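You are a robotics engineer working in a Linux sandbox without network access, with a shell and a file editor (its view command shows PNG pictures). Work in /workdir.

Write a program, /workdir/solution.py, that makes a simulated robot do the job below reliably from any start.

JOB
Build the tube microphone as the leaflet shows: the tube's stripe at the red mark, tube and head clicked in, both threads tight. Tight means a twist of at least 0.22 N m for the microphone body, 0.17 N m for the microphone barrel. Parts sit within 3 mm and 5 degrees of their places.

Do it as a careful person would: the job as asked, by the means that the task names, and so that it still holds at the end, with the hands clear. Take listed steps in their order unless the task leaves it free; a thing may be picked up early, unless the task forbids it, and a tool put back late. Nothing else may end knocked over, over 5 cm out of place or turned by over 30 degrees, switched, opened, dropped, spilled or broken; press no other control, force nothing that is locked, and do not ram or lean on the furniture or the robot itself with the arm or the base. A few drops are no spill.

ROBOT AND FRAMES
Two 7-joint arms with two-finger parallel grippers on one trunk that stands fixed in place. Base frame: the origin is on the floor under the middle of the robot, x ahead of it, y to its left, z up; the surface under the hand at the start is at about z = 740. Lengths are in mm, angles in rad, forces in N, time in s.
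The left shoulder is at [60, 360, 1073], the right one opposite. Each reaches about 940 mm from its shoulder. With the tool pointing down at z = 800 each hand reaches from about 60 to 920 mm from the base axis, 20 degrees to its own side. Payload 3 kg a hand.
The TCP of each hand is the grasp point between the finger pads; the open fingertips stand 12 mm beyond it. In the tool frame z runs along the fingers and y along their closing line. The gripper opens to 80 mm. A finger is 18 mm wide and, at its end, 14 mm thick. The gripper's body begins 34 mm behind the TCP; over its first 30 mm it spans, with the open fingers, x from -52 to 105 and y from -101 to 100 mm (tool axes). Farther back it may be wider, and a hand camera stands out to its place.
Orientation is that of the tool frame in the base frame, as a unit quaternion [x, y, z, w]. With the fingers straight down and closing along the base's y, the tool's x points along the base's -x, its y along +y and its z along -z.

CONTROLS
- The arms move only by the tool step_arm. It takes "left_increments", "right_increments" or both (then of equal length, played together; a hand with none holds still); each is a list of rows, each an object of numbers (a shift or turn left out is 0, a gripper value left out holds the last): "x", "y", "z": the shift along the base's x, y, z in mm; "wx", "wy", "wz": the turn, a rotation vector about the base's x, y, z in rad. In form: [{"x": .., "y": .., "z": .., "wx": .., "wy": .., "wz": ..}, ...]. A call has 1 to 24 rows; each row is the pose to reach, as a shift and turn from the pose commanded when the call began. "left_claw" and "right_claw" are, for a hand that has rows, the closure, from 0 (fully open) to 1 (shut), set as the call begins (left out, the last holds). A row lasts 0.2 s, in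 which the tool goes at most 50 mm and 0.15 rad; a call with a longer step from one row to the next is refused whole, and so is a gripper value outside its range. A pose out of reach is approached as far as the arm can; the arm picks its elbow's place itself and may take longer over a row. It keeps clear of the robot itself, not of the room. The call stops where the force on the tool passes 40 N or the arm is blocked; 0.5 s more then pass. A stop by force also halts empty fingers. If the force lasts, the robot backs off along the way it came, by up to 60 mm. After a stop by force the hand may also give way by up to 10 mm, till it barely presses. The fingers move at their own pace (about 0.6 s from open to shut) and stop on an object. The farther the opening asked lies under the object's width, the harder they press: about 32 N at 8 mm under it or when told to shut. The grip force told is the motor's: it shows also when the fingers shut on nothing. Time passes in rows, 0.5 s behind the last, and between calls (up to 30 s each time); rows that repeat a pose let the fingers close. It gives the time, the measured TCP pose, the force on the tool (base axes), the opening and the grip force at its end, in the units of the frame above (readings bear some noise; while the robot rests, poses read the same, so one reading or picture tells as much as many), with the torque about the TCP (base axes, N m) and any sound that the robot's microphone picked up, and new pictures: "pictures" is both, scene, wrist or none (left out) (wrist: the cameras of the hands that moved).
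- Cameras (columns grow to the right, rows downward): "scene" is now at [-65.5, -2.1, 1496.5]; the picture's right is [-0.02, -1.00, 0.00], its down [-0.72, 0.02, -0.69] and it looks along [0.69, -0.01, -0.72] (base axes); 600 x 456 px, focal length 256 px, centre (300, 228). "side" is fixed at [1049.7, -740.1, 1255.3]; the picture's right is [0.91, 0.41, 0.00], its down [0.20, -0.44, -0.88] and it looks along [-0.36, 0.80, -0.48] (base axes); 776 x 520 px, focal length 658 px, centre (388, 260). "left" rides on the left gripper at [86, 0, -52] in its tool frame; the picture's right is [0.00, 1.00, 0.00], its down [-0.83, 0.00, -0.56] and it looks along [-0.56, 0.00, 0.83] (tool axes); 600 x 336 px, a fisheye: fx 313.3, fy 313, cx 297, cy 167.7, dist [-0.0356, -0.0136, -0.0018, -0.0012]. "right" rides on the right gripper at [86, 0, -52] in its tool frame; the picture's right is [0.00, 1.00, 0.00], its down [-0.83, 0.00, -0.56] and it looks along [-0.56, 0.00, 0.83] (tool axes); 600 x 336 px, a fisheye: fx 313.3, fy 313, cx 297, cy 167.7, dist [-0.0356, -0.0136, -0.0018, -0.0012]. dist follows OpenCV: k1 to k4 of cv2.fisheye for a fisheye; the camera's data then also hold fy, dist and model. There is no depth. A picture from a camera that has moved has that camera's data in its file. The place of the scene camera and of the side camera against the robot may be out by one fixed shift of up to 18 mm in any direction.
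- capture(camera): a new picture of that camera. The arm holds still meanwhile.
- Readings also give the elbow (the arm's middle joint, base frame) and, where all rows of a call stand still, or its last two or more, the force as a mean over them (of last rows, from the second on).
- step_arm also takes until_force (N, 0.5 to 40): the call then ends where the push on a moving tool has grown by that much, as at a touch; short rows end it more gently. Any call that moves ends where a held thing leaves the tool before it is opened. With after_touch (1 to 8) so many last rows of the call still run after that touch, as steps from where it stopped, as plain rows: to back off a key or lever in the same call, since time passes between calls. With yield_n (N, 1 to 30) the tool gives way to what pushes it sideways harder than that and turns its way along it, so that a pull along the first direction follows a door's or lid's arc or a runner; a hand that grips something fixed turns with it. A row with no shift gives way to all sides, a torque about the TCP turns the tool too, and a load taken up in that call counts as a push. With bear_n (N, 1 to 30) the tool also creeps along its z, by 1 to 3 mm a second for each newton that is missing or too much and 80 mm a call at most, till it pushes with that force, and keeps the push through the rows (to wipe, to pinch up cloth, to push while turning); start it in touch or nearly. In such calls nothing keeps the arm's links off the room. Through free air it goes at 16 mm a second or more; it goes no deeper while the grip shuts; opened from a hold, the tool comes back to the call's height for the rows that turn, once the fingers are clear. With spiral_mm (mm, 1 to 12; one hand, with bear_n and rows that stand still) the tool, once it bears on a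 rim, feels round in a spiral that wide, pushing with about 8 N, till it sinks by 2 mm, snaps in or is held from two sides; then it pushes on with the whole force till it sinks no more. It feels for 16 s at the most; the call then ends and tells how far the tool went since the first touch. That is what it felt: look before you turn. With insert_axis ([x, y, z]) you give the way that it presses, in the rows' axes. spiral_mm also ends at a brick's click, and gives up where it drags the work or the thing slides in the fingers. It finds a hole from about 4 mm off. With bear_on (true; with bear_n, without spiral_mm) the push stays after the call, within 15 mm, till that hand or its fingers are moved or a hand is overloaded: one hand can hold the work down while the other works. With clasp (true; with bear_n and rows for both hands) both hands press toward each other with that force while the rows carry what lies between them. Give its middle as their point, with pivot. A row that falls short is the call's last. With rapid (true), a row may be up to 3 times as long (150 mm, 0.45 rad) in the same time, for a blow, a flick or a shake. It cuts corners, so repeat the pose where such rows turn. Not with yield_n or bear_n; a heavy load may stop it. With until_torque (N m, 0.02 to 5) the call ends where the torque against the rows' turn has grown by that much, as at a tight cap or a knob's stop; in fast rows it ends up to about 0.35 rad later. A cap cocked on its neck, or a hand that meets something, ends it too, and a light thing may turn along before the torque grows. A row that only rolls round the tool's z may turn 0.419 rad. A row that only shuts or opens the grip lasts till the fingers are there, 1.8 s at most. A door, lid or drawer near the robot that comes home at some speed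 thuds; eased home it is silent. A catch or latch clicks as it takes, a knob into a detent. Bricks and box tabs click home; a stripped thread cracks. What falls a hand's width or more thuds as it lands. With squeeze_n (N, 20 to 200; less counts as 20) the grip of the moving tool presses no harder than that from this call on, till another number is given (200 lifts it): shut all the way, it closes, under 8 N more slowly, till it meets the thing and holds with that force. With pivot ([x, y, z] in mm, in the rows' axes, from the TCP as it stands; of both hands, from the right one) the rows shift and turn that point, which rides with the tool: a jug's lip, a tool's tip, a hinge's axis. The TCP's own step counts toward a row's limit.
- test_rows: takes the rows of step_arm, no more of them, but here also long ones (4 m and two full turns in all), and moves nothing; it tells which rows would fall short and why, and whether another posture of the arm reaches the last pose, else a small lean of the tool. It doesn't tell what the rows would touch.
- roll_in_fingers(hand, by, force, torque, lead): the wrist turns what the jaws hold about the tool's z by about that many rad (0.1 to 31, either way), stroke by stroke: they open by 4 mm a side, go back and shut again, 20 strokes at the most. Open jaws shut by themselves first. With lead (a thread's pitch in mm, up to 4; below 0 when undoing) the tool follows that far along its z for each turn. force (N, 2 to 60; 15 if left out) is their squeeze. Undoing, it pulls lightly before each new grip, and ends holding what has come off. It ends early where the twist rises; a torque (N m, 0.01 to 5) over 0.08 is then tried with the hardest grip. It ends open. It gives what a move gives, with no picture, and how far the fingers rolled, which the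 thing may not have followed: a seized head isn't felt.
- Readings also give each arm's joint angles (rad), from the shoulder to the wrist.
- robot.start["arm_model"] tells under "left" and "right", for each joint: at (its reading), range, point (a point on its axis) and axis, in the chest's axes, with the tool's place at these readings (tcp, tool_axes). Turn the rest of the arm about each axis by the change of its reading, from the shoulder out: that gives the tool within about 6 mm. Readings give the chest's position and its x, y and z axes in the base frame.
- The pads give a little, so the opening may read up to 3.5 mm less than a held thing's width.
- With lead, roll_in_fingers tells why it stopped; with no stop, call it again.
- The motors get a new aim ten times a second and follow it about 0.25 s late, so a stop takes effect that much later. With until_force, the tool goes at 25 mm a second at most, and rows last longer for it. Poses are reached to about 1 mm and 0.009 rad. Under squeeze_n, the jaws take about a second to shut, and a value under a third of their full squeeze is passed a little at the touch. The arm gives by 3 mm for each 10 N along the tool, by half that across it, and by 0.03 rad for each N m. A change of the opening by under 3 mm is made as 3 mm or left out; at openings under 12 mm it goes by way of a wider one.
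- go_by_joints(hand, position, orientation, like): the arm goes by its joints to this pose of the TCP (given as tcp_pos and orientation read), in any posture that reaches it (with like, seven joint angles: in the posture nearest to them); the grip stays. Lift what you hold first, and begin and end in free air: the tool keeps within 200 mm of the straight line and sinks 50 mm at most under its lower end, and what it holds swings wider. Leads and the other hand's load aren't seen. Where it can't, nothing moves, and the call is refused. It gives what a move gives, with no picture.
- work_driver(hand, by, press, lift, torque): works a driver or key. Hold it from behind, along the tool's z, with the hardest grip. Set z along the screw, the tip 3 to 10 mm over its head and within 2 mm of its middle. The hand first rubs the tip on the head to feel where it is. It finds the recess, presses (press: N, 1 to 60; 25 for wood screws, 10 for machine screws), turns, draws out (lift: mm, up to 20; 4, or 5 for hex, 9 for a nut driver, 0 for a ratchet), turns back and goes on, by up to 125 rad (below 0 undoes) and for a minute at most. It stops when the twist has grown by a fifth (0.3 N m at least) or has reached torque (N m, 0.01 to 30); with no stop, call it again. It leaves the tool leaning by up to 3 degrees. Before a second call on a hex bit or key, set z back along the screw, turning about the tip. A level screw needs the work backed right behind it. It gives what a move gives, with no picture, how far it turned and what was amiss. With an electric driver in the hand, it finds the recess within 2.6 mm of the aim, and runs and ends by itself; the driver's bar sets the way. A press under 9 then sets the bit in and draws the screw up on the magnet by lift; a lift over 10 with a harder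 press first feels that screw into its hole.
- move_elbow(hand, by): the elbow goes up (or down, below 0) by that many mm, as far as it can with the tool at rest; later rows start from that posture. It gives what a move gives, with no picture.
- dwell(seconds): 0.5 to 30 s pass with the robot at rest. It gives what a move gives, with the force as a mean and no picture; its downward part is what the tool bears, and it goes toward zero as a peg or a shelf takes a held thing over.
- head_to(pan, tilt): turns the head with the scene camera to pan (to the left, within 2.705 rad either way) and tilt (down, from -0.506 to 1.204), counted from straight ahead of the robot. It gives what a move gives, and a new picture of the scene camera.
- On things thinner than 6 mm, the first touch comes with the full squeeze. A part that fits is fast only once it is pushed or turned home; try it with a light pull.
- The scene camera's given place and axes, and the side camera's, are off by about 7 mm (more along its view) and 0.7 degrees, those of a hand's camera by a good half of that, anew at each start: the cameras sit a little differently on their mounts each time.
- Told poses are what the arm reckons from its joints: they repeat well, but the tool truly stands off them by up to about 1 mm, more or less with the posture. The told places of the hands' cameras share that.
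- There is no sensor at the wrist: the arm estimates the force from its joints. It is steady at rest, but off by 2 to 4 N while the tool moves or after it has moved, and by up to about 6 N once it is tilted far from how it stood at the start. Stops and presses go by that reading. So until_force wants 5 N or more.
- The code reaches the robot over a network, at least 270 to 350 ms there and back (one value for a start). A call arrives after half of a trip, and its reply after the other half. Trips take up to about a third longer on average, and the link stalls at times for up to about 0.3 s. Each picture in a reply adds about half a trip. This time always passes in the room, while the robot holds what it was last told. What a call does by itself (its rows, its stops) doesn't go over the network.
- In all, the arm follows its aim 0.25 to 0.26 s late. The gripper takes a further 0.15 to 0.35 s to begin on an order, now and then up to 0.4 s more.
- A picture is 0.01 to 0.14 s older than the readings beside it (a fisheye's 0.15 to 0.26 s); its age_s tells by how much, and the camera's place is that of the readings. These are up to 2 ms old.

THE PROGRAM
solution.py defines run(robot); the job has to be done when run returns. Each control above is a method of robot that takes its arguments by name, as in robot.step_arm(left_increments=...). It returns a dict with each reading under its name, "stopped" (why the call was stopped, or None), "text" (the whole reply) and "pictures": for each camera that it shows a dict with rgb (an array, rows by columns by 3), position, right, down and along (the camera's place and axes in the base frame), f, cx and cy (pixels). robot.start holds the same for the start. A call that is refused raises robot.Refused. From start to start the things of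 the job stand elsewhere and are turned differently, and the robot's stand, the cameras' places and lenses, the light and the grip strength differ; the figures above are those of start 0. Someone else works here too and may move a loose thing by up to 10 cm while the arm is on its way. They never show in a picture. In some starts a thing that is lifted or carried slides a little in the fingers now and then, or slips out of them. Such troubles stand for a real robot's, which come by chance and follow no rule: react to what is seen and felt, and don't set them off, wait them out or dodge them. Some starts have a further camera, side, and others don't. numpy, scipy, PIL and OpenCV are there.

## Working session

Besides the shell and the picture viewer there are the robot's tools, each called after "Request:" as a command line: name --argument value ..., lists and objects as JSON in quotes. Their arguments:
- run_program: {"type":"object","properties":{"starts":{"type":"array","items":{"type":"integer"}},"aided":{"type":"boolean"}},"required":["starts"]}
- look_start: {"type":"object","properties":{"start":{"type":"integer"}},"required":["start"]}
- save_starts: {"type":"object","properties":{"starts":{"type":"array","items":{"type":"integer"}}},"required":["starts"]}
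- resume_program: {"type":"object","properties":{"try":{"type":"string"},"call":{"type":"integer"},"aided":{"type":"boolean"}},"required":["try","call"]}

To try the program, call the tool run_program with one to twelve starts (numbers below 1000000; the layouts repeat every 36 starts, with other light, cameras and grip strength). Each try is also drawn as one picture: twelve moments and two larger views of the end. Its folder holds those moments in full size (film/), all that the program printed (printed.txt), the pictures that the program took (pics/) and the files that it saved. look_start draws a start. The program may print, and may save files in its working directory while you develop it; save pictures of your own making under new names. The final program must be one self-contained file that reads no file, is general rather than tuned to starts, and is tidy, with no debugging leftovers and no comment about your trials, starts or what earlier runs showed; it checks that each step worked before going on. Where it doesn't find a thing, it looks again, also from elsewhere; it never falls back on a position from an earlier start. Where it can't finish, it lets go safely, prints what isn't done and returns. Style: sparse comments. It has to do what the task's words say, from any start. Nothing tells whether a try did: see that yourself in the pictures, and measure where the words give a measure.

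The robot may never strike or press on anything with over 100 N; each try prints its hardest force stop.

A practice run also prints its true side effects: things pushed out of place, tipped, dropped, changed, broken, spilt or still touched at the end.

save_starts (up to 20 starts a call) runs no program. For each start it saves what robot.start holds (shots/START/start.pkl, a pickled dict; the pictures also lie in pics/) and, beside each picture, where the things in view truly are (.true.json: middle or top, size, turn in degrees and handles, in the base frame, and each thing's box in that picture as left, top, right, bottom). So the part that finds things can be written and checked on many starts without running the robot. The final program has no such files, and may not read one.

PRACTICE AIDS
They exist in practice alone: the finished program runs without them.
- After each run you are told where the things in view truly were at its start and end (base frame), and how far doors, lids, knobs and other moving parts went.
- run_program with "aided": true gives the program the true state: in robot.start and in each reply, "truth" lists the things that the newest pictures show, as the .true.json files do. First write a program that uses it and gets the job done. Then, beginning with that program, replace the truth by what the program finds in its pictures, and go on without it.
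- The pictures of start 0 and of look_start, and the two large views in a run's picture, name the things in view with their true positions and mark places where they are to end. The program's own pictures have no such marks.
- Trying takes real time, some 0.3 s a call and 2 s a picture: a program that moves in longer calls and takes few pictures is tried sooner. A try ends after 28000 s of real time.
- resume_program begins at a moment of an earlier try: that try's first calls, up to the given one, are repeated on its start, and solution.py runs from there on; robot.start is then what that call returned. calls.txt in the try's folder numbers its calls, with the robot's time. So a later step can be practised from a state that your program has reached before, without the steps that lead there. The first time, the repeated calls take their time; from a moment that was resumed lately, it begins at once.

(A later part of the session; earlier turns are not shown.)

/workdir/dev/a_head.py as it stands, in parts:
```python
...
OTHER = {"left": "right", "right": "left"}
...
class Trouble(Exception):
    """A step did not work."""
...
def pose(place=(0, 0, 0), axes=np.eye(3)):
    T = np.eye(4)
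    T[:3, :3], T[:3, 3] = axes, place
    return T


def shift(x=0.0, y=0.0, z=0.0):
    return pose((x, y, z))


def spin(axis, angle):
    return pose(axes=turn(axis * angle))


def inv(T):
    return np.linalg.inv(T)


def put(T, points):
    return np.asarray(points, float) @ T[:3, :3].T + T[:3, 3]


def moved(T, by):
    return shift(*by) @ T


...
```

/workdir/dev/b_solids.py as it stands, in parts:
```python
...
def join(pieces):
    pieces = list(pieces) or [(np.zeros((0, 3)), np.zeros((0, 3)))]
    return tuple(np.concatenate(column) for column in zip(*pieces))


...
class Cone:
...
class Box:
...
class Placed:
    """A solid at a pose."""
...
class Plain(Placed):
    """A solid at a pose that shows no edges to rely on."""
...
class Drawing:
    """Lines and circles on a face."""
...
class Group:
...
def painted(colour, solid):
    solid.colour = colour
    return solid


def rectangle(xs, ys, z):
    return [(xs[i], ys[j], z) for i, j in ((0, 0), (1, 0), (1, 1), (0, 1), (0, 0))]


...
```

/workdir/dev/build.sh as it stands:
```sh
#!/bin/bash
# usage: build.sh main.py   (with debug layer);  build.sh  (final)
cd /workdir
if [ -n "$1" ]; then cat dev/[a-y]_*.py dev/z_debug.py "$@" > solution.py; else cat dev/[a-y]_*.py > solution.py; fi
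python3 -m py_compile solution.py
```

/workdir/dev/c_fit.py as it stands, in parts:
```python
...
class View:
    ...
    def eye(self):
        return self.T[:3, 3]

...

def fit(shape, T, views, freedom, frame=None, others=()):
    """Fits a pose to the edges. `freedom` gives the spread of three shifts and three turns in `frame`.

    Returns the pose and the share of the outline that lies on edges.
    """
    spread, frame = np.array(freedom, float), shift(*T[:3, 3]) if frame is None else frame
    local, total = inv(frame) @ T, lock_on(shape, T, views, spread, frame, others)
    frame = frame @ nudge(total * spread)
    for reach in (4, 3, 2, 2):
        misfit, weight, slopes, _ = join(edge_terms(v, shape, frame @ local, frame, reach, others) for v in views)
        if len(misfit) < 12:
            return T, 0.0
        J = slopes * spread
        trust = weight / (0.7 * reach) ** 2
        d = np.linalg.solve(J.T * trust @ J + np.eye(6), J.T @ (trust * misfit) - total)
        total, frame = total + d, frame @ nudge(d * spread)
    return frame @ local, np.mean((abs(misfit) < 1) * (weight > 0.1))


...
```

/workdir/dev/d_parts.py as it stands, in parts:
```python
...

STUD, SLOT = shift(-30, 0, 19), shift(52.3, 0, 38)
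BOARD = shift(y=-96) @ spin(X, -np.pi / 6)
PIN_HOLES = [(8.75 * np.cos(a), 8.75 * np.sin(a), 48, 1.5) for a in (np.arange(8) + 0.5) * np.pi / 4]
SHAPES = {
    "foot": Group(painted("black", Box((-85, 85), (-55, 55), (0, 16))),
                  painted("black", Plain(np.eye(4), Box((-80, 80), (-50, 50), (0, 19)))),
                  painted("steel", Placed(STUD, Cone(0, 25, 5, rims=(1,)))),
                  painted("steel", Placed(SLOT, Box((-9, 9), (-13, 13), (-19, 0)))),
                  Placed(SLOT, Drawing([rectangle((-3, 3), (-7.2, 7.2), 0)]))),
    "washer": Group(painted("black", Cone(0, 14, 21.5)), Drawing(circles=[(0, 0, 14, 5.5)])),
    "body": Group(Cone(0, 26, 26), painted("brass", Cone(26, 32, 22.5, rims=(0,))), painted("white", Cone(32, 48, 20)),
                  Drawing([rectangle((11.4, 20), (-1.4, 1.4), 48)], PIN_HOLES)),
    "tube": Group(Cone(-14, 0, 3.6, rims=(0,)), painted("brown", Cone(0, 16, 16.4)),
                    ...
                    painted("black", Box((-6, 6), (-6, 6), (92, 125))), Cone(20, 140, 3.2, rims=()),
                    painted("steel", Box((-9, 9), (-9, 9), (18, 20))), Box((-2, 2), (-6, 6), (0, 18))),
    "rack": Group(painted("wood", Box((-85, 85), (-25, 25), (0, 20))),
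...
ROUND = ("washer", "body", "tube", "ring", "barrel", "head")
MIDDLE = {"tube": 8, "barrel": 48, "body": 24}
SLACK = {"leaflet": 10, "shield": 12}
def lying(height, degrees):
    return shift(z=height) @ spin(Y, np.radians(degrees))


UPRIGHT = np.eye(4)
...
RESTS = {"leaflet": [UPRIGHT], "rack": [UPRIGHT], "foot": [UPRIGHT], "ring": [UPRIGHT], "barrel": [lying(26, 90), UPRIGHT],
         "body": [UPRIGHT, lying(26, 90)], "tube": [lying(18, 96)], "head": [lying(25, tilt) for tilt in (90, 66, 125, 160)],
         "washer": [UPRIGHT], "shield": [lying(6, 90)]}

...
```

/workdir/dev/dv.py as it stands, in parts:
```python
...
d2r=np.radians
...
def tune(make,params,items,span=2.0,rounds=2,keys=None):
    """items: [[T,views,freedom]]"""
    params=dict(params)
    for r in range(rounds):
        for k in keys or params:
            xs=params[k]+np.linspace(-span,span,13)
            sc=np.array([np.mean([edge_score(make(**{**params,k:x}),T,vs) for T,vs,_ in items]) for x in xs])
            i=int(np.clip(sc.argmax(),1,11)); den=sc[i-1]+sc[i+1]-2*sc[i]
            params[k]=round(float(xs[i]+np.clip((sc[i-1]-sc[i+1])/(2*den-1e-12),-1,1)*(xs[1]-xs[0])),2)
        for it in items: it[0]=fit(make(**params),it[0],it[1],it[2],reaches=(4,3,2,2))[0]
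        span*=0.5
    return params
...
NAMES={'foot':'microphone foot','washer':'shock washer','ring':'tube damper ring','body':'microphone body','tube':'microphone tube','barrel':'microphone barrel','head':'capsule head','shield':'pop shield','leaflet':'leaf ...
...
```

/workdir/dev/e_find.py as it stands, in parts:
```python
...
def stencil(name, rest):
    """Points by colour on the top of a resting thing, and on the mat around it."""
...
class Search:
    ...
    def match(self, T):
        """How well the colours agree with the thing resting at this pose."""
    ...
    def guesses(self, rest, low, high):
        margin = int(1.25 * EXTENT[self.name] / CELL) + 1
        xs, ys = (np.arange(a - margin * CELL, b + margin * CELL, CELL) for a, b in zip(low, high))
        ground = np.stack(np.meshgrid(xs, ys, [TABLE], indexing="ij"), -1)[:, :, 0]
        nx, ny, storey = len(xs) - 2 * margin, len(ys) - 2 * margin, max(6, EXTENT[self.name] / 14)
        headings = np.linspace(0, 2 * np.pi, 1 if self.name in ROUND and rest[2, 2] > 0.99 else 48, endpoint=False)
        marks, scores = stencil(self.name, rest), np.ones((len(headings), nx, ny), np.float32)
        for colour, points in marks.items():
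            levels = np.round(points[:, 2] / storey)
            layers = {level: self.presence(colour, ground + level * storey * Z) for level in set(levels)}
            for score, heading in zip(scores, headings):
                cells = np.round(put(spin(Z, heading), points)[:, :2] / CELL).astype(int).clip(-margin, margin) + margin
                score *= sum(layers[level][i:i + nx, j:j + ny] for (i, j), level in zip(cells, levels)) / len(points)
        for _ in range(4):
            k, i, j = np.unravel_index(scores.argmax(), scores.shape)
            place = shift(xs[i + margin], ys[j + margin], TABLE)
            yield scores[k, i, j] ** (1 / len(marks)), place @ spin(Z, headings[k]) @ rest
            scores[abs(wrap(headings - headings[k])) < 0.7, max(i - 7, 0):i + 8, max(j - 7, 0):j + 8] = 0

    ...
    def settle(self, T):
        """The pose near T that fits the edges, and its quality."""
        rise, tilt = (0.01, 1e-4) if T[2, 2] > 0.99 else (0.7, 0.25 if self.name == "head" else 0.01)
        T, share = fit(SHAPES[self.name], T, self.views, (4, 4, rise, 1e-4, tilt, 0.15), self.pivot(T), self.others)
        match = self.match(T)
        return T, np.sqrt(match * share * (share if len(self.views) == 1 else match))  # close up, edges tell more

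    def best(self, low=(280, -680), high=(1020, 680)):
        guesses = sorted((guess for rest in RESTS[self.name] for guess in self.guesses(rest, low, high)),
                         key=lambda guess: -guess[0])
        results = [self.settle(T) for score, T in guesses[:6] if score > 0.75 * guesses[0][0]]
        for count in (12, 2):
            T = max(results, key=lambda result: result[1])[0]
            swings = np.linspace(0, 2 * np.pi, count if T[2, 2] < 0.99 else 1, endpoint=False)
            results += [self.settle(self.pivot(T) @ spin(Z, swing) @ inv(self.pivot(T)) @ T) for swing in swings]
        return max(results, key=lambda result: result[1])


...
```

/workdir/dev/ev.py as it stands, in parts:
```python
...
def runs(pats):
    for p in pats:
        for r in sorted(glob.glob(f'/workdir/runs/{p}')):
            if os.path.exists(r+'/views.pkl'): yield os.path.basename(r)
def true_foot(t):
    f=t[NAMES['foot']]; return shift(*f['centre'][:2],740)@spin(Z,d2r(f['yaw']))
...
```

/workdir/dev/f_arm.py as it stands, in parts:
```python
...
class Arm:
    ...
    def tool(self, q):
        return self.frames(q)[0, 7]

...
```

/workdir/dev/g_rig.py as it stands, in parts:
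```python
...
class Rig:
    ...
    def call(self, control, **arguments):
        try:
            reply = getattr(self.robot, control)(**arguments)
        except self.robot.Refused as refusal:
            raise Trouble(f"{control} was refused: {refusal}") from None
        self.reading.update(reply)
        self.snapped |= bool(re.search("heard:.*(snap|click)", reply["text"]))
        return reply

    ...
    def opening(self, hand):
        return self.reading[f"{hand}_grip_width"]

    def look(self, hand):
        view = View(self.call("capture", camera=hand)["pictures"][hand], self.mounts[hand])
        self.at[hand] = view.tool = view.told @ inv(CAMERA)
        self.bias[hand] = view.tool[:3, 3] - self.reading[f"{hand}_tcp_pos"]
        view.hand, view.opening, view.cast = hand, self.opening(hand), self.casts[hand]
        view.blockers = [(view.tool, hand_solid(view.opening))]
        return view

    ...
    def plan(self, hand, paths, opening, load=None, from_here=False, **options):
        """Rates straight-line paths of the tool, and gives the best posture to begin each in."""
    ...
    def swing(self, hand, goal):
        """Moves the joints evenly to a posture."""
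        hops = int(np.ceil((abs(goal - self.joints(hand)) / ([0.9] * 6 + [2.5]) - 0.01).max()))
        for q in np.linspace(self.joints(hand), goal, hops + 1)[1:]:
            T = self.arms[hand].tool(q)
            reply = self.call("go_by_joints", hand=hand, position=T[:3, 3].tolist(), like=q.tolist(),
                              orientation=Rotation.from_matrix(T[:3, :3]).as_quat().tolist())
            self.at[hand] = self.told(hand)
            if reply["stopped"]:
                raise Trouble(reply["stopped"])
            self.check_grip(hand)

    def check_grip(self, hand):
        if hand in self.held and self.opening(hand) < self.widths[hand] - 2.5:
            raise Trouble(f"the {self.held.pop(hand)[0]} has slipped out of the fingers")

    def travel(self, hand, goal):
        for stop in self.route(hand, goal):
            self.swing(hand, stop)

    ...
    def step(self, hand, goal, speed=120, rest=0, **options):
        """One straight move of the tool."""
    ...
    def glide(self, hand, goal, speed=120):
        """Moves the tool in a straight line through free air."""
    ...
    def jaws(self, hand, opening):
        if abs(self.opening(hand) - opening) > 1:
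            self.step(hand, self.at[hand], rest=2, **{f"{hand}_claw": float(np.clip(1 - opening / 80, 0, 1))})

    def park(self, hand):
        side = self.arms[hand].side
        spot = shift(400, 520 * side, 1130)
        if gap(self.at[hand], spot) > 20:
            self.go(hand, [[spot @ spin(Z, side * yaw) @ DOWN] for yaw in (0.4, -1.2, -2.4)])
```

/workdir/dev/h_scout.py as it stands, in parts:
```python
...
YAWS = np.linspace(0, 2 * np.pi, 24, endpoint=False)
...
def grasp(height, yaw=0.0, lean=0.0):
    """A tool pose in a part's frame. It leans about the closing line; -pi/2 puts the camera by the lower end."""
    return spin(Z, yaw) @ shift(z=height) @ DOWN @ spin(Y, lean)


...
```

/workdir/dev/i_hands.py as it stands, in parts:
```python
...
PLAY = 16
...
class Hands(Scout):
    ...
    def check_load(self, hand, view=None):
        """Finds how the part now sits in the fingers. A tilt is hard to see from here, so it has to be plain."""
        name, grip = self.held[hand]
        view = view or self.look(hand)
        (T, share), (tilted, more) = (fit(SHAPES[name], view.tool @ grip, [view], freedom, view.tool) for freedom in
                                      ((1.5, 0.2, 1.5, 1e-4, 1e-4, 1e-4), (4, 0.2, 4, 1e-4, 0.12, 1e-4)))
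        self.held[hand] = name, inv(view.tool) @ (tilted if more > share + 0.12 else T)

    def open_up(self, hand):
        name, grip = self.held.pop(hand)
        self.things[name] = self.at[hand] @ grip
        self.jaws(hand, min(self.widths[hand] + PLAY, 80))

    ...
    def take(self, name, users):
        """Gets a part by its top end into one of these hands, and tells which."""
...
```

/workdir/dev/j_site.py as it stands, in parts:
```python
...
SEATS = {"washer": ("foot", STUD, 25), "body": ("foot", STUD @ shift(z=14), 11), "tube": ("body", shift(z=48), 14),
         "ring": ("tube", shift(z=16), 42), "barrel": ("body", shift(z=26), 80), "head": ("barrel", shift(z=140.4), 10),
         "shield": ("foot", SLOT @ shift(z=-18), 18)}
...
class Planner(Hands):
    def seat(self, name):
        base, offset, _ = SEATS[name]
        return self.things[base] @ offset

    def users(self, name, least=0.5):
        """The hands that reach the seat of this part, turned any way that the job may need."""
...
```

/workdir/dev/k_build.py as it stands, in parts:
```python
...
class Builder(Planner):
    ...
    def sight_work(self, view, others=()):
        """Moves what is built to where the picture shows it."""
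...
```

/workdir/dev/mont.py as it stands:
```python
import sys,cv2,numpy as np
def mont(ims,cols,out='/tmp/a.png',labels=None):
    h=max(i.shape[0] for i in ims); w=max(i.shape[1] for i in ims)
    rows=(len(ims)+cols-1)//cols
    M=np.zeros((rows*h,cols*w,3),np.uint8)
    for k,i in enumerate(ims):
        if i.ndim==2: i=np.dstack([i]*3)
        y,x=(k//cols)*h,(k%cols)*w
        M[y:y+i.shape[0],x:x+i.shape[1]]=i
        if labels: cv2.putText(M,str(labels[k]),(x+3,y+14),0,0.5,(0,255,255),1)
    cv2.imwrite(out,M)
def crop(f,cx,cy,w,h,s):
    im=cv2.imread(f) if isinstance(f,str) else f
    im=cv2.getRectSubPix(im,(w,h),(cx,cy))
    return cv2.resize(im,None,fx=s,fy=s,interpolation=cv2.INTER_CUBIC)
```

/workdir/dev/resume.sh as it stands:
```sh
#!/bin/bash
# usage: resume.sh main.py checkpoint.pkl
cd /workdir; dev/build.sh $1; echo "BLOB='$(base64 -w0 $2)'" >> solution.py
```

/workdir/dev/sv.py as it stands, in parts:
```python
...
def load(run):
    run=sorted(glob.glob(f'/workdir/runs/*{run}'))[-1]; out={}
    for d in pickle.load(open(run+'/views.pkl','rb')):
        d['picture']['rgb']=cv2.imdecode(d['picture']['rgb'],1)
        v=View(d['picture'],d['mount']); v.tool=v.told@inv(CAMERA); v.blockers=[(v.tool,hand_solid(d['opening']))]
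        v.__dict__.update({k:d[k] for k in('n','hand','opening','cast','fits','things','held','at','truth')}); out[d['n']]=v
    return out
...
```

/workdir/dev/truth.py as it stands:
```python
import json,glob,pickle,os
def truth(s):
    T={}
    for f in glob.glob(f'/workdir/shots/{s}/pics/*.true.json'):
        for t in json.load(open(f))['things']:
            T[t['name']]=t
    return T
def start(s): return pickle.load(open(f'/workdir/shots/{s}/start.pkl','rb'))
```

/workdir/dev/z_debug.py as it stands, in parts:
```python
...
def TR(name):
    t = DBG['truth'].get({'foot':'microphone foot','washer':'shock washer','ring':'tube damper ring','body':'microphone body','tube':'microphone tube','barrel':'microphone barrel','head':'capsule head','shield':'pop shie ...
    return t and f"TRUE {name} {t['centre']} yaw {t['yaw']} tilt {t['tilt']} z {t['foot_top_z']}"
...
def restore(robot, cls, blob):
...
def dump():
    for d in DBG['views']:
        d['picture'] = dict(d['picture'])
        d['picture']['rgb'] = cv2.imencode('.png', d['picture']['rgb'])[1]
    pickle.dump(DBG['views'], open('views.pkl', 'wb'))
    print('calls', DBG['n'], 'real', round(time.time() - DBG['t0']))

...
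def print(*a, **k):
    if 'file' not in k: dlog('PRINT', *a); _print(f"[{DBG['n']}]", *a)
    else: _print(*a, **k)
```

View /tmp/a.png

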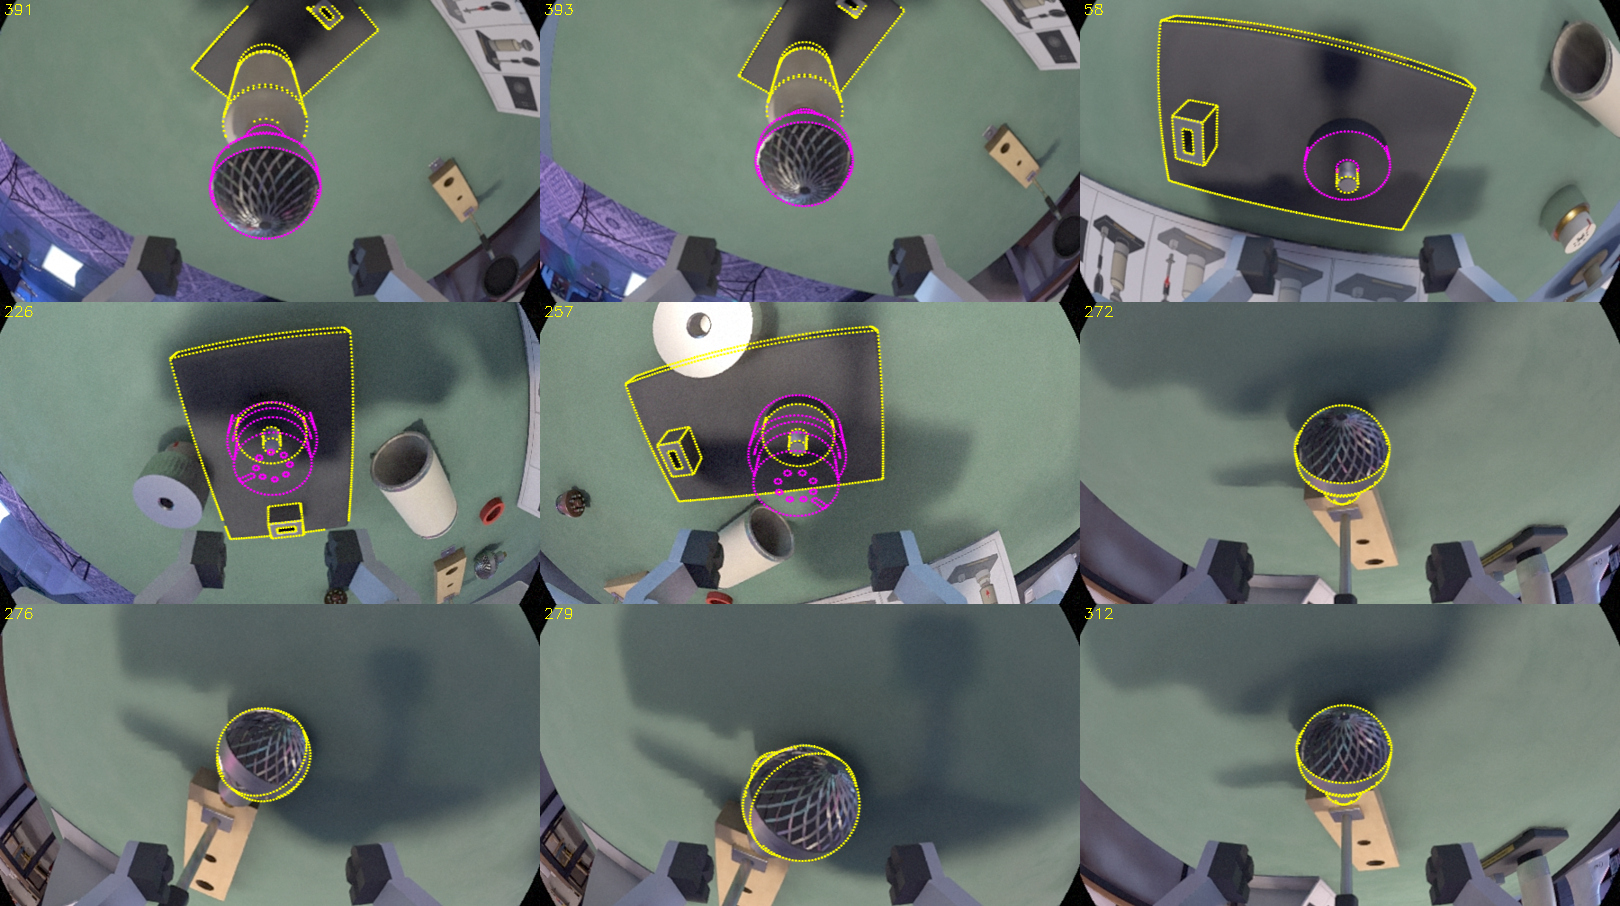

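```bash
cd /workdir/dev; cp main.py main_full.py; cat main_full.py; cat > main_r.py <<'E'
def run(robot):
    job = restore(robot, Builder, BLOB)
    self = job
    try:
        hand = job.take("ring", job.users("ring"))
        name, grip = self.held[hand]
        entry = SEATS[name][2]
        goal = lambda yaw, lift: moved(self.seat(name) @ spin(Z, yaw) @ inv(self.held[hand][1]), lift * Z)
        self.park(OTHER[hand])
        paths = [[goal(yaw, lift) for lift in (entry + 30, entry, 0)] for yaw in YAWS]
        scores, postures = self.plan(hand, paths, self.widths[hand] + PLAY, skip=(name,))
        best = np.argmax(scores); yaw = YAWS[best]
        self.travel(hand, postures[best])
        for lift in (entry + 12, entry + 5, entry + 5):
            view = self.look(hand)
            self.check_load(hand, view)
            self.sight_work(view, [(view.tool @ self.held[hand][1], SHAPES[name])])
            self.glide(hand, goal(yaw, lift), 40)
        self.step(hand, goal(yaw, 30), 15, until_force=7)
        self.look(hand); print(TR("ring"), TR("tube"))
        G = goal(yaw, 0)
        self.open_up(hand)
        self.look(hand); print(TR("ring"), TR("tube"))
        self.glide(hand, moved(G, 50 * Z))
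        self.look(hand); print(TR("ring"), TR("tube"))
        self.jaws(hand, 31)
        self.step(hand, moved(G, 8 * Z), 15, until_force=12)
        self.look(hand); print(TR("ring"), TR("tube"))
        self.glide(hand, moved(G, 70 * Z))
        self.look(hand); print(TR("ring"), TR("tube"))
    finally:
        dump()
E
cd /workdir; dev/resume.sh dev/main_r.py runs/020_start113/cp_164_ring.pkl; sed -n '164,166p' runs/020_start113/calls.txt | cut -c1-150
```

```text
_run = run
def run(robot):
    try: _run(robot)
    finally: dump()
164 402.7 s capture
165 405.8 s go_by_joints
166 407.8 s go_by_joints
```

Request:
resume_program --try "020_start113" --call 164 --aided true

```text
start 113: the program ran to its end; ended at 455 s after 36 calls; force stops 0; side effects: none; picture: runs/021_start113/film.png
truly, at the start (base frame, mm): microphone foot middle [503.0, -127.0, 762.0], turned 58.0 degrees; shock washer middle [703.0, -38.0, 747.0], turned 117.0 degrees; tube damper ring middle [739.0, -149.0, 746.0], turned -127.0 degrees; pop shield middle [710.0, -382.0, 852.0], turned -90.0 degrees; microphone body middle [360.0, 101.0, 764.0], turned -11.0 degrees; microphone tube middle [553.0, -286.0, 756.0], turned 136.0 degrees; microphone barrel middle [653.0, 95.0, 766.0], turned -76.0 degrees; capsule head middle [695.0, -442.0, 765.0], turned 75.0 degrees
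truly, at the end (base frame, mm): microphone foot middle [503.0, -127.0, 762.0], turned 58.0 degrees; shock washer middle [488.0, -152.0, 766.0], turned 160.0 degrees; tube damper ring middle [487.0, -152.0, 844.0], turned -170.0 degrees; pop shield middle [710.0, -382.0, 852.0], turned -90.0 degrees; microphone body middle [487.0, -152.0, 797.0], turned 167.0 degrees; microphone tube middle [487.0, -152.0, 843.0], turned 167.0 degrees; microphone barrel middle [653.0, 95.0, 766.0], turned -76.0 degrees; capsule head middle [695.0, -442.0, 765.0], turned 75.0 degrees
[191] TRUE ring [486.0, -152.0, 874.0] yaw -171.0 tilt 3 z [867.0, 881.0] TRUE tube [487.0, -152.0, 843.0] yaw 167.0 tilt 0 z [807.0, 879.0]
[193] TRUE ring [487.0, -152.0, 844.0] yaw -170.0 tilt 0 z [838.0, 850.0] TRUE tube [487.0, -152.0, 843.0] yaw 167.0 tilt 0 z [807.0, 879.0]
[195] TRUE ring [487.0, -152.0, 844.0] yaw -170.0 tilt 0 z [838.0, 850.0] TRUE tube [487.0, -152.0, 843.0] yaw 167.0 tilt 0 z [807.0, 879.0]
[198] TRUE ring [487.0, -152.0, 844.0] yaw -170.0 tilt 0 z [838.0, 850.0] TRUE tube [487.0, -152.0, 843.0] yaw 167.0 tilt 0 z [807.0, 879.0]
[200] TRUE ring [487.0, -152.0, 844.0] yaw -170.0 tilt 0 z [838.0, 850.0] TRUE tube [487.0, -152.0, 843.0] yaw 167.0 tilt 0 z [807.0, 879.0]
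[200] calls 200 real 428
```

```bash
cd /workdir/dev; sed -i 's/def fit(/def fit(/' c_fit.py; sed -i 's/,it\[2\],reaches=(4,3,2,2))/,it[2])/' dv.py; cat > /tmp/w/tb.py <<'E'
import sys; sys.argv=['x']
exec(open('/workdir/dev/ev.py').read().split("if __name__=='__main__':\n  for")[0])
items=[]; foots=[]
for r in runs(['020_*']):
    V=load(r)
    for n,v in V.items():
        g=[f for f in v.fits if f[4]=='sight_work']
        h=v.held.get(v.hand)
        if g and h and h[0]=='body':
            T=v.tool@inv(grasp(20)); T=pose(T[:3,3],T[:3,:3]); items.append([T,[v],(1.5,1.5,0.01,1e-4,1e-4,1e-4)])
        sp=[f for f in v.fits if f[0]=='body' and f[4] in('settle',)]
        if sp and 'body' in v.things and v.things['body'][2,2]>.99 and not v.held:
            t=v.truth[NAMES['body']]
            if t['tilt']==0: items.append([shift(*t['centre'][:2],740)@spin(Z,d2r(t['yaw'])),[v],(1.5,1.5,0.01,1e-4,1e-4,1e-4)])
        if (g and h and h[0]=='washer') or any(f[0]=='foot' for f in v.fits):
            if h: v.blockers.append((v.tool@h[1],SHAPES[h[0]]))
            foots.append([true_foot(v.truth),[v],(1.5,1.5,0.01,1e-4,1e-4,0.02)])
print(len(items),len(foots))
mk=lambda r,h,r2,h2,r3,h3,lo: Group(Cone(lo,h,r),Cone(h,h2,r2,rims=(0,)),Cone(h2,h3,r3))
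p=dict(r=26,h=26,r2=22.5,h2=32,r3=20,h3=48,lo=0)
for it in items: it[0]=fit(mk(**p),it[0],it[1],it[2])[0]
print(tune(mk,p,items,span=1.5,rounds=3))
mf=lambda a,b,h,sx,sr,sh,bx,bh,ba,bb: Group(Box((-a,a),(-b,b),(0,h)),Plain(np.eye(4),Box((-80,80),(-50,50),(0,19))),Placed(shift(sx,0,19),Cone(0,sh,sr,rims=(1,))),Placed(shift(bx,0,bh),Box((-ba,ba),(-bb,bb),(19-bh,0))),Placed(shift(bx,0,bh),Drawing([rectangle((-3,3),(-7.2,7.2),0)])))
p=dict(a=85,b=55,h=16,sx=-30,sr=5,sh=25,bx=52.3,bh=38,ba=9,bb=13)
foots=foots[::2]
for it in foots: it[0]=fit(mf(**p),it[0],it[1],it[2])[0]
print(tune(mf,p,foots,span=2,rounds=3))
E
time python3 /tmp/w/tb.py; python3 sv.py r110 c2 s3 n b130,20,400,220 129 r113 47 r108 146 r112 200
```

```text
23 54
{'r': 26.31, 'h': 26.65, 'r2': 22.4, 'h2': 32.38, 'r3': 19.71, 'h3': 48.36, 'lo': 0.14}
{'a': 85.35, 'b': 54.99, 'h': 16.28, 'sx': -30.32, 'sr': 4.91, 'sh': 24.73, 'bx': 52.56, 'bh': 37.85, 'ba': 9.04, 'bb': 13.25}
real	6m8.522s
user	6m28.772s
sys	0m0.976s
Traceback (most recent call last):
  File "/workdir/dev/sv.py", line 29, in <module>
    else: ims.append(show(V[int(a)],box,s,fits)); lab.append(a)
                          ~^^^^^^^^
KeyError: 47
```

View /tmp/a.png

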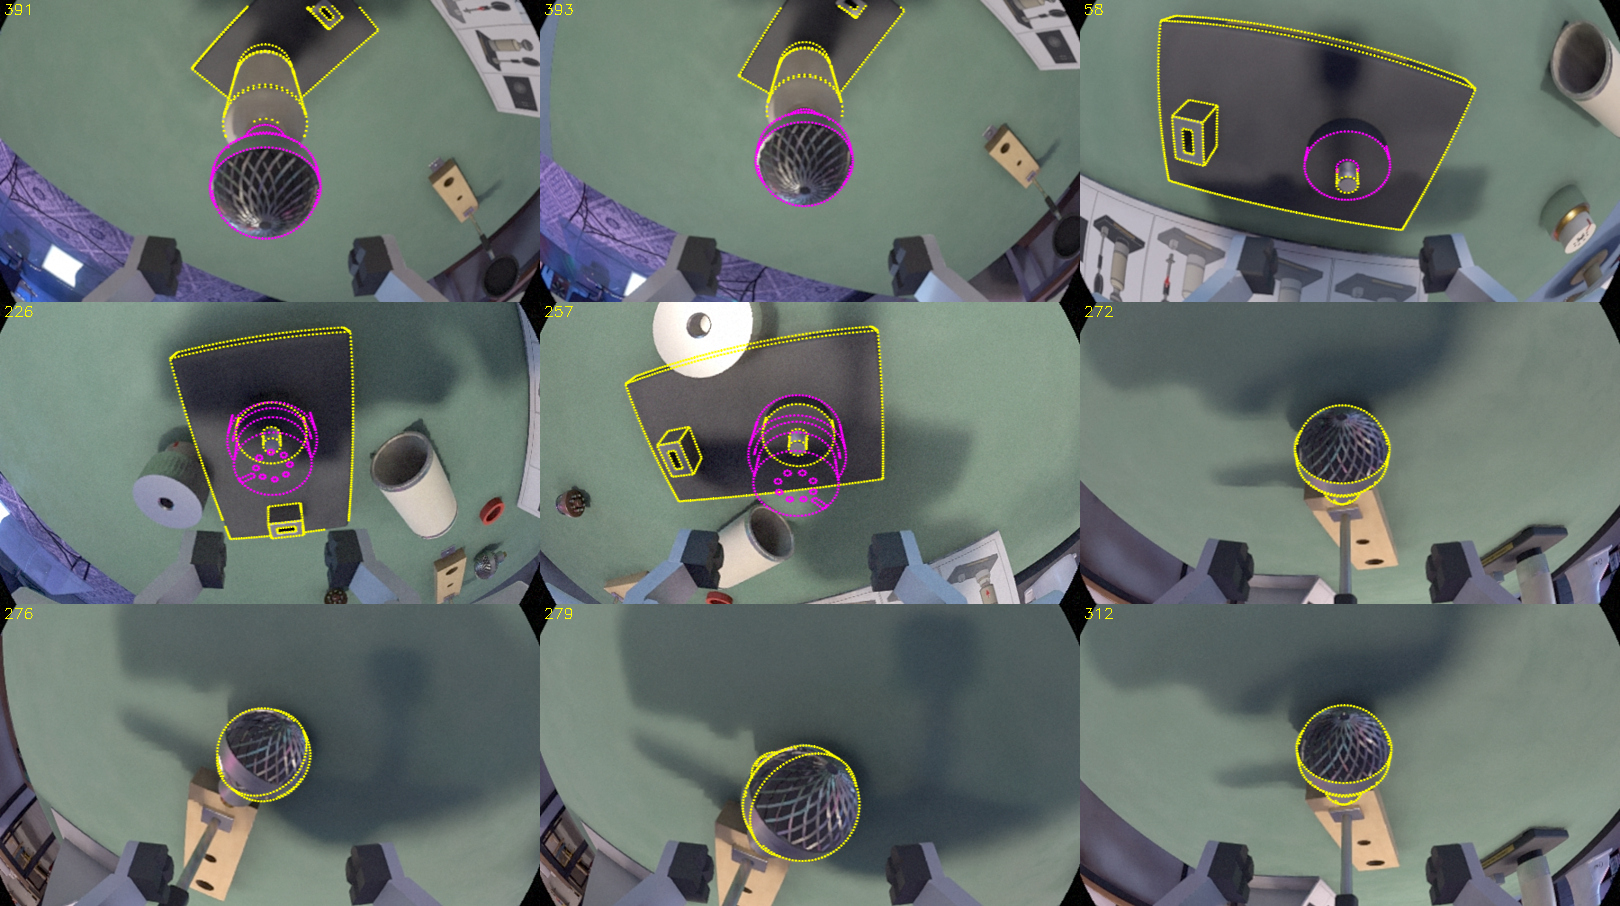

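```bash
cd /workdir/dev; mkdir -p old; cp [a-z]_*.py old/; python3 - <<'E'
import re
def sub(f,a,b,n=1):
    s=open(f).read(); assert s.count(a)>=1,(f,a); assert n==0 or s.count(a)==n,(f,a,s.count(a)); open(f,'w').write(s.replace(a,b))
sub('sv.py',"if __name__=='__main__':\n","if __name__=='__main__':\n    os.system('rm -f /tmp/a.png')\n")
# parts
sub('d_parts.py','shift(-30, 0, 19), shift(52.3, 0, 38)','shift(-30.2, 0, 19), shift(52.5, 0, 38)')
sub('d_parts.py','Box((-85, 85), (-55, 55), (0, 16))','Box((-85.3, 85.3), (-55, 55), (0, 16.3))')
sub('d_parts.py','''Group(Cone(0, 26, 26), painted("brass", Cone(26, 32, 22.5, rims=(0,))), painted("white", Cone(32, 48, 20)),
                  Drawing([rectangle((11.4, 20), (-1.4, 1.4), 48)], PIN_HOLES)),''','''Group(painted("white", Cone(0, 6, 25, rims=(), clear=True)), Cone(0, 26.6, 26.3),
                  painted("brass", Cone(26.6, 32.3, 22.4, rims=(0,))), painted("white", Cone(32.3, 48, 19.8)),
                  Drawing([rectangle((11.4, 20), (-1.4, 1.4), 48)], [*PIN_HOLES, (0, 0, 0, 5)])),''')
sub('d_parts.py','painted("steel", Box((-9, 9), (-9, 9), (18, 20))), Box((-2, 2)','Box((-9, 9), (-9, 9), (18, 20)), Box((-2, 2)')
sub('d_parts.py','"body": 24}','"body": 24, "shield": 170}')
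sub('d_parts.py','"body": [UPRIGHT, lying(26, 90)]','"body": [UPRIGHT, lying(26, 90), lying(48, 180)]')
sub('d_parts.py','"shield": [lying(6, 90)]','"shield": [lying(9, 91) @ shift(z=-170) @ shift(x=3)]')
# find
sub('e_find.py','1 if self.name in ROUND and rest[2, 2] > 0.99 else 48','1 if self.name in ROUND and abs(rest[2, 2]) > 0.99 else 48')
sub('e_find.py','(0.01, 1e-4) if T[2, 2] > 0.99 else','(0.01, 1e-4) if abs(T[2, 2]) > 0.99 else')
sub('e_find.py','count if T[2, 2] < 0.99 else 1','count if abs(T[2, 2]) < 0.99 else 1')
sub('e_find.py','''        match = self.match(T)
''','''        match = self.match(T) * (self.name != "head" or T[2, 2] < 0.5)  # else its stem would be in the table
''')
# rig
sub('g_rig.py','''        self.snapped |= bool(re.search("heard:.*(snap|click)", reply["text"]))
''','''        sounds = re.findall("snap|pop", " ".join(re.findall("heard:.*", reply["text"])))
        self.snapped = sounds[-1] == "snap" if sounds else self.snapped
''')
sub('g_rig.py','''            if reply["stopped"]:
                raise Trouble(reply["stopped"])
            self.check_grip(hand)

    def check_grip(self, hand):
        if hand in self.held and self.opening(hand) < self.widths[hand] - 2.5:
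''','''            self.check_grip(hand, reply)
            if reply["stopped"]:
                raise Trouble(reply["stopped"])

    def check_grip(self, hand, reply):
        if hand in self.held and (self.opening(hand) < self.widths[hand] - 4 or "left the tool" in str(reply["stopped"])):
''')
sub('g_rig.py','''        self.check_grip(hand)
        return reply''','''        self.check_grip(hand, reply)
        return reply''')
E
sed -i 's/Cone(0, 6, 25, rims=(), clear=True)/Plain(np.eye(4), Cone(0, 6, 25))/' d_parts.py; python3 -c "
exec(open('dv.py').read())
for r in RESTS['body']+RESTS['shield']: print({k:len(v) for k,v in stencil('body' if r is not RESTS['shield'][0] else 'shield',r).items()})
print(put(RESTS['shield'][0],[(0,0,0),(0,0,19),(0,0,110),(0,0,180),(0,0,220)]))
"; cat mock.py
```

```text
{np.str_('brass'): 40, np.str_('white'): 40, 'mat': 40}
{np.str_('brass'): 38, np.str_('white'): 40, 'mat': 40}
{np.str_('white'): 40, 'mat': 40}
{np.str_('black'): 40, 'mat': 40}
[[-170.03    0.      8.97]
 [-151.03    0.      8.64]
 [ -60.04    0.      7.05]
 [   9.95    0.      5.83]
 [  49.94    0.      5.13]]
"""mock.py starts... : runs the whole flow kinematically with perfect sight"""
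exec(open('/workdir/dev/off.py').read().split("if __name__")[0]); exec(open('/workdir/dev/top.py').read())
import traceback
class Mock(Builder):
    def call(self,control,**k):
        self.ncalls+=1; g=self.reading; stopped=None
        hand=k.get('hand') or ('left' if 'left_increments' in k else 'right'); arm=self.arms[hand]; q=self.joints(hand)
        if control=='go_by_joints': q=np.array(k['like'])
        elif control=='step_arm':
            T=arm.tool(q)
            for r in k[hand+'_increments']:
                G=pose(T[:3,3]+[r['x'],r['y'],r['z']],turn([r['wx'],r['wy'],r['wz']])@T[:3,:3])
                Q,ok=arm.solve(G,q,20)
                if not ok[0] or arm.ease(Q)[0]<-0.01 : self.notes.append(f'short {sys._getframe(2).f_code.co_name}/{sys._getframe(3).f_code.co_name}'); break
                q=Q[0]
            if hand+'_claw' in k:
                want=80*(1-k[hand+'_claw']); fr=sys._getframe(3)
                g[hand+'_grip_width']=fr.f_locals['width']-1.5 if fr.f_code.co_name=='close_in' else want
            if 'until_force' in k and k['until_force']>20: self.snapped=True
        elif control=='roll_in_fingers': stopped='twist'
        T=arm.tool(q); g[hand+'_joint angles']=q; g[hand+'_tcp_pos']=T[:3,3]; g[hand+'_orientation']=Rotation.from_matrix(T[:3,:3]).as_quat()
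        return dict(stopped=stopped,text='')
    def look(self,hand):
        class V: tool=self.at[hand]
        return V
    def sight(self,hand,name): return True
    def check_load(self,hand,view=None): pass
    def sight_work(self,*a): pass
    def watch(self,h): return None,self.at[h]@self.held[h][1]
    def survey(self):
        for hand in HANDS:
            self.call('go_by_joints',hand=hand,like=self.joints(hand)); self.at[hand]=self.told(hand)
            self.glide(hand, moved(self.at[hand], max(1110 - self.at[hand][2, 3], 0) * Z))
        self.overview(STATIONS[0]); self.study_tube()
    def overview(self,st):
        self.casts=dict.fromkeys(HANDS,0); return super().overview(st)
    def spot(self,*a): return True
    def find(self,names): pass
    def tighten(self,hand,w): return True
    def inspect(self,hand):
        if gap(*self.at.values())>200: self.face(hand)
        name,grip=self.held[hand]; arm=self.arms[hand]; now=self.joints(hand)[6]
        rolls=np.linspace(arm.low[6]+.15,arm.high[6]-.15,9); rolls=rolls if now<arm.middle else rolls[::-1]
        for roll in rolls if name=='tube' else [now+np.pi/2*np.sign(arm.middle-now)]: self.roll_wrist(hand,roll)
        if name=='tube': self.held[hand]=name,grip@spin(Z,RNG.uniform(0,6.3))
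    def find_mark(self,v): pass
    def stands_at(self,name,view,spread):
        if sys._getframe(1).f_code.co_name=='regroup': return np.inf
        self.things[name]=self.seat(name); return 0
    def put_down(self,hand,users=None):
        n=self.held[hand][0]; self.notes.append('fetch '+n); super().put_down(hand,users)
    def carry_foot(self,hand,site): self.notes.append('foot'); super().carry_foot(hand,site)
    def persist(self,name,action):
        try: action()
        except Trouble as e:
            self.notes.append(f'!!{name}: {e}'); cv2.imwrite(f'/tmp/top{self.s:02d}{name}.png',top(self,(),0.4,f'{self.s} {name}'))
            pickle.dump({k:v for k,v in self.__dict__.items() if k not in('robot','arms')},open(f'/tmp/fail{self.s}{name}.pkl','wb'))
            self.held={}
            if name!='foot': self.things[name]=self.seat(name); self.built.append(name)
def mock(s):
    w=world(s); j=Mock(w.robot); j.things=w.things; j.ncalls=0; j.notes=[]; j.s=s
    for n,p in MISSING.get(s,{}).items(): j.things[n]=p
    return j
MISSING={}
RNG=np.random.default_rng(int(os.environ.get('SEED',0)))
if __name__=='__main__':
  for s in map(int,sys.argv[1:]):
    t0=time.time(); j=mock(s); j.notes+=['no '+n for n in SEATS if n not in j.things]
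    try: j.build(); j.withdraw()
    except Exception: j.notes.append(traceback.format_exc(-3))
    print(f'{s:2d}',round(time.time()-t0),j.ncalls,' | '.join(j.notes),flush=True)
```

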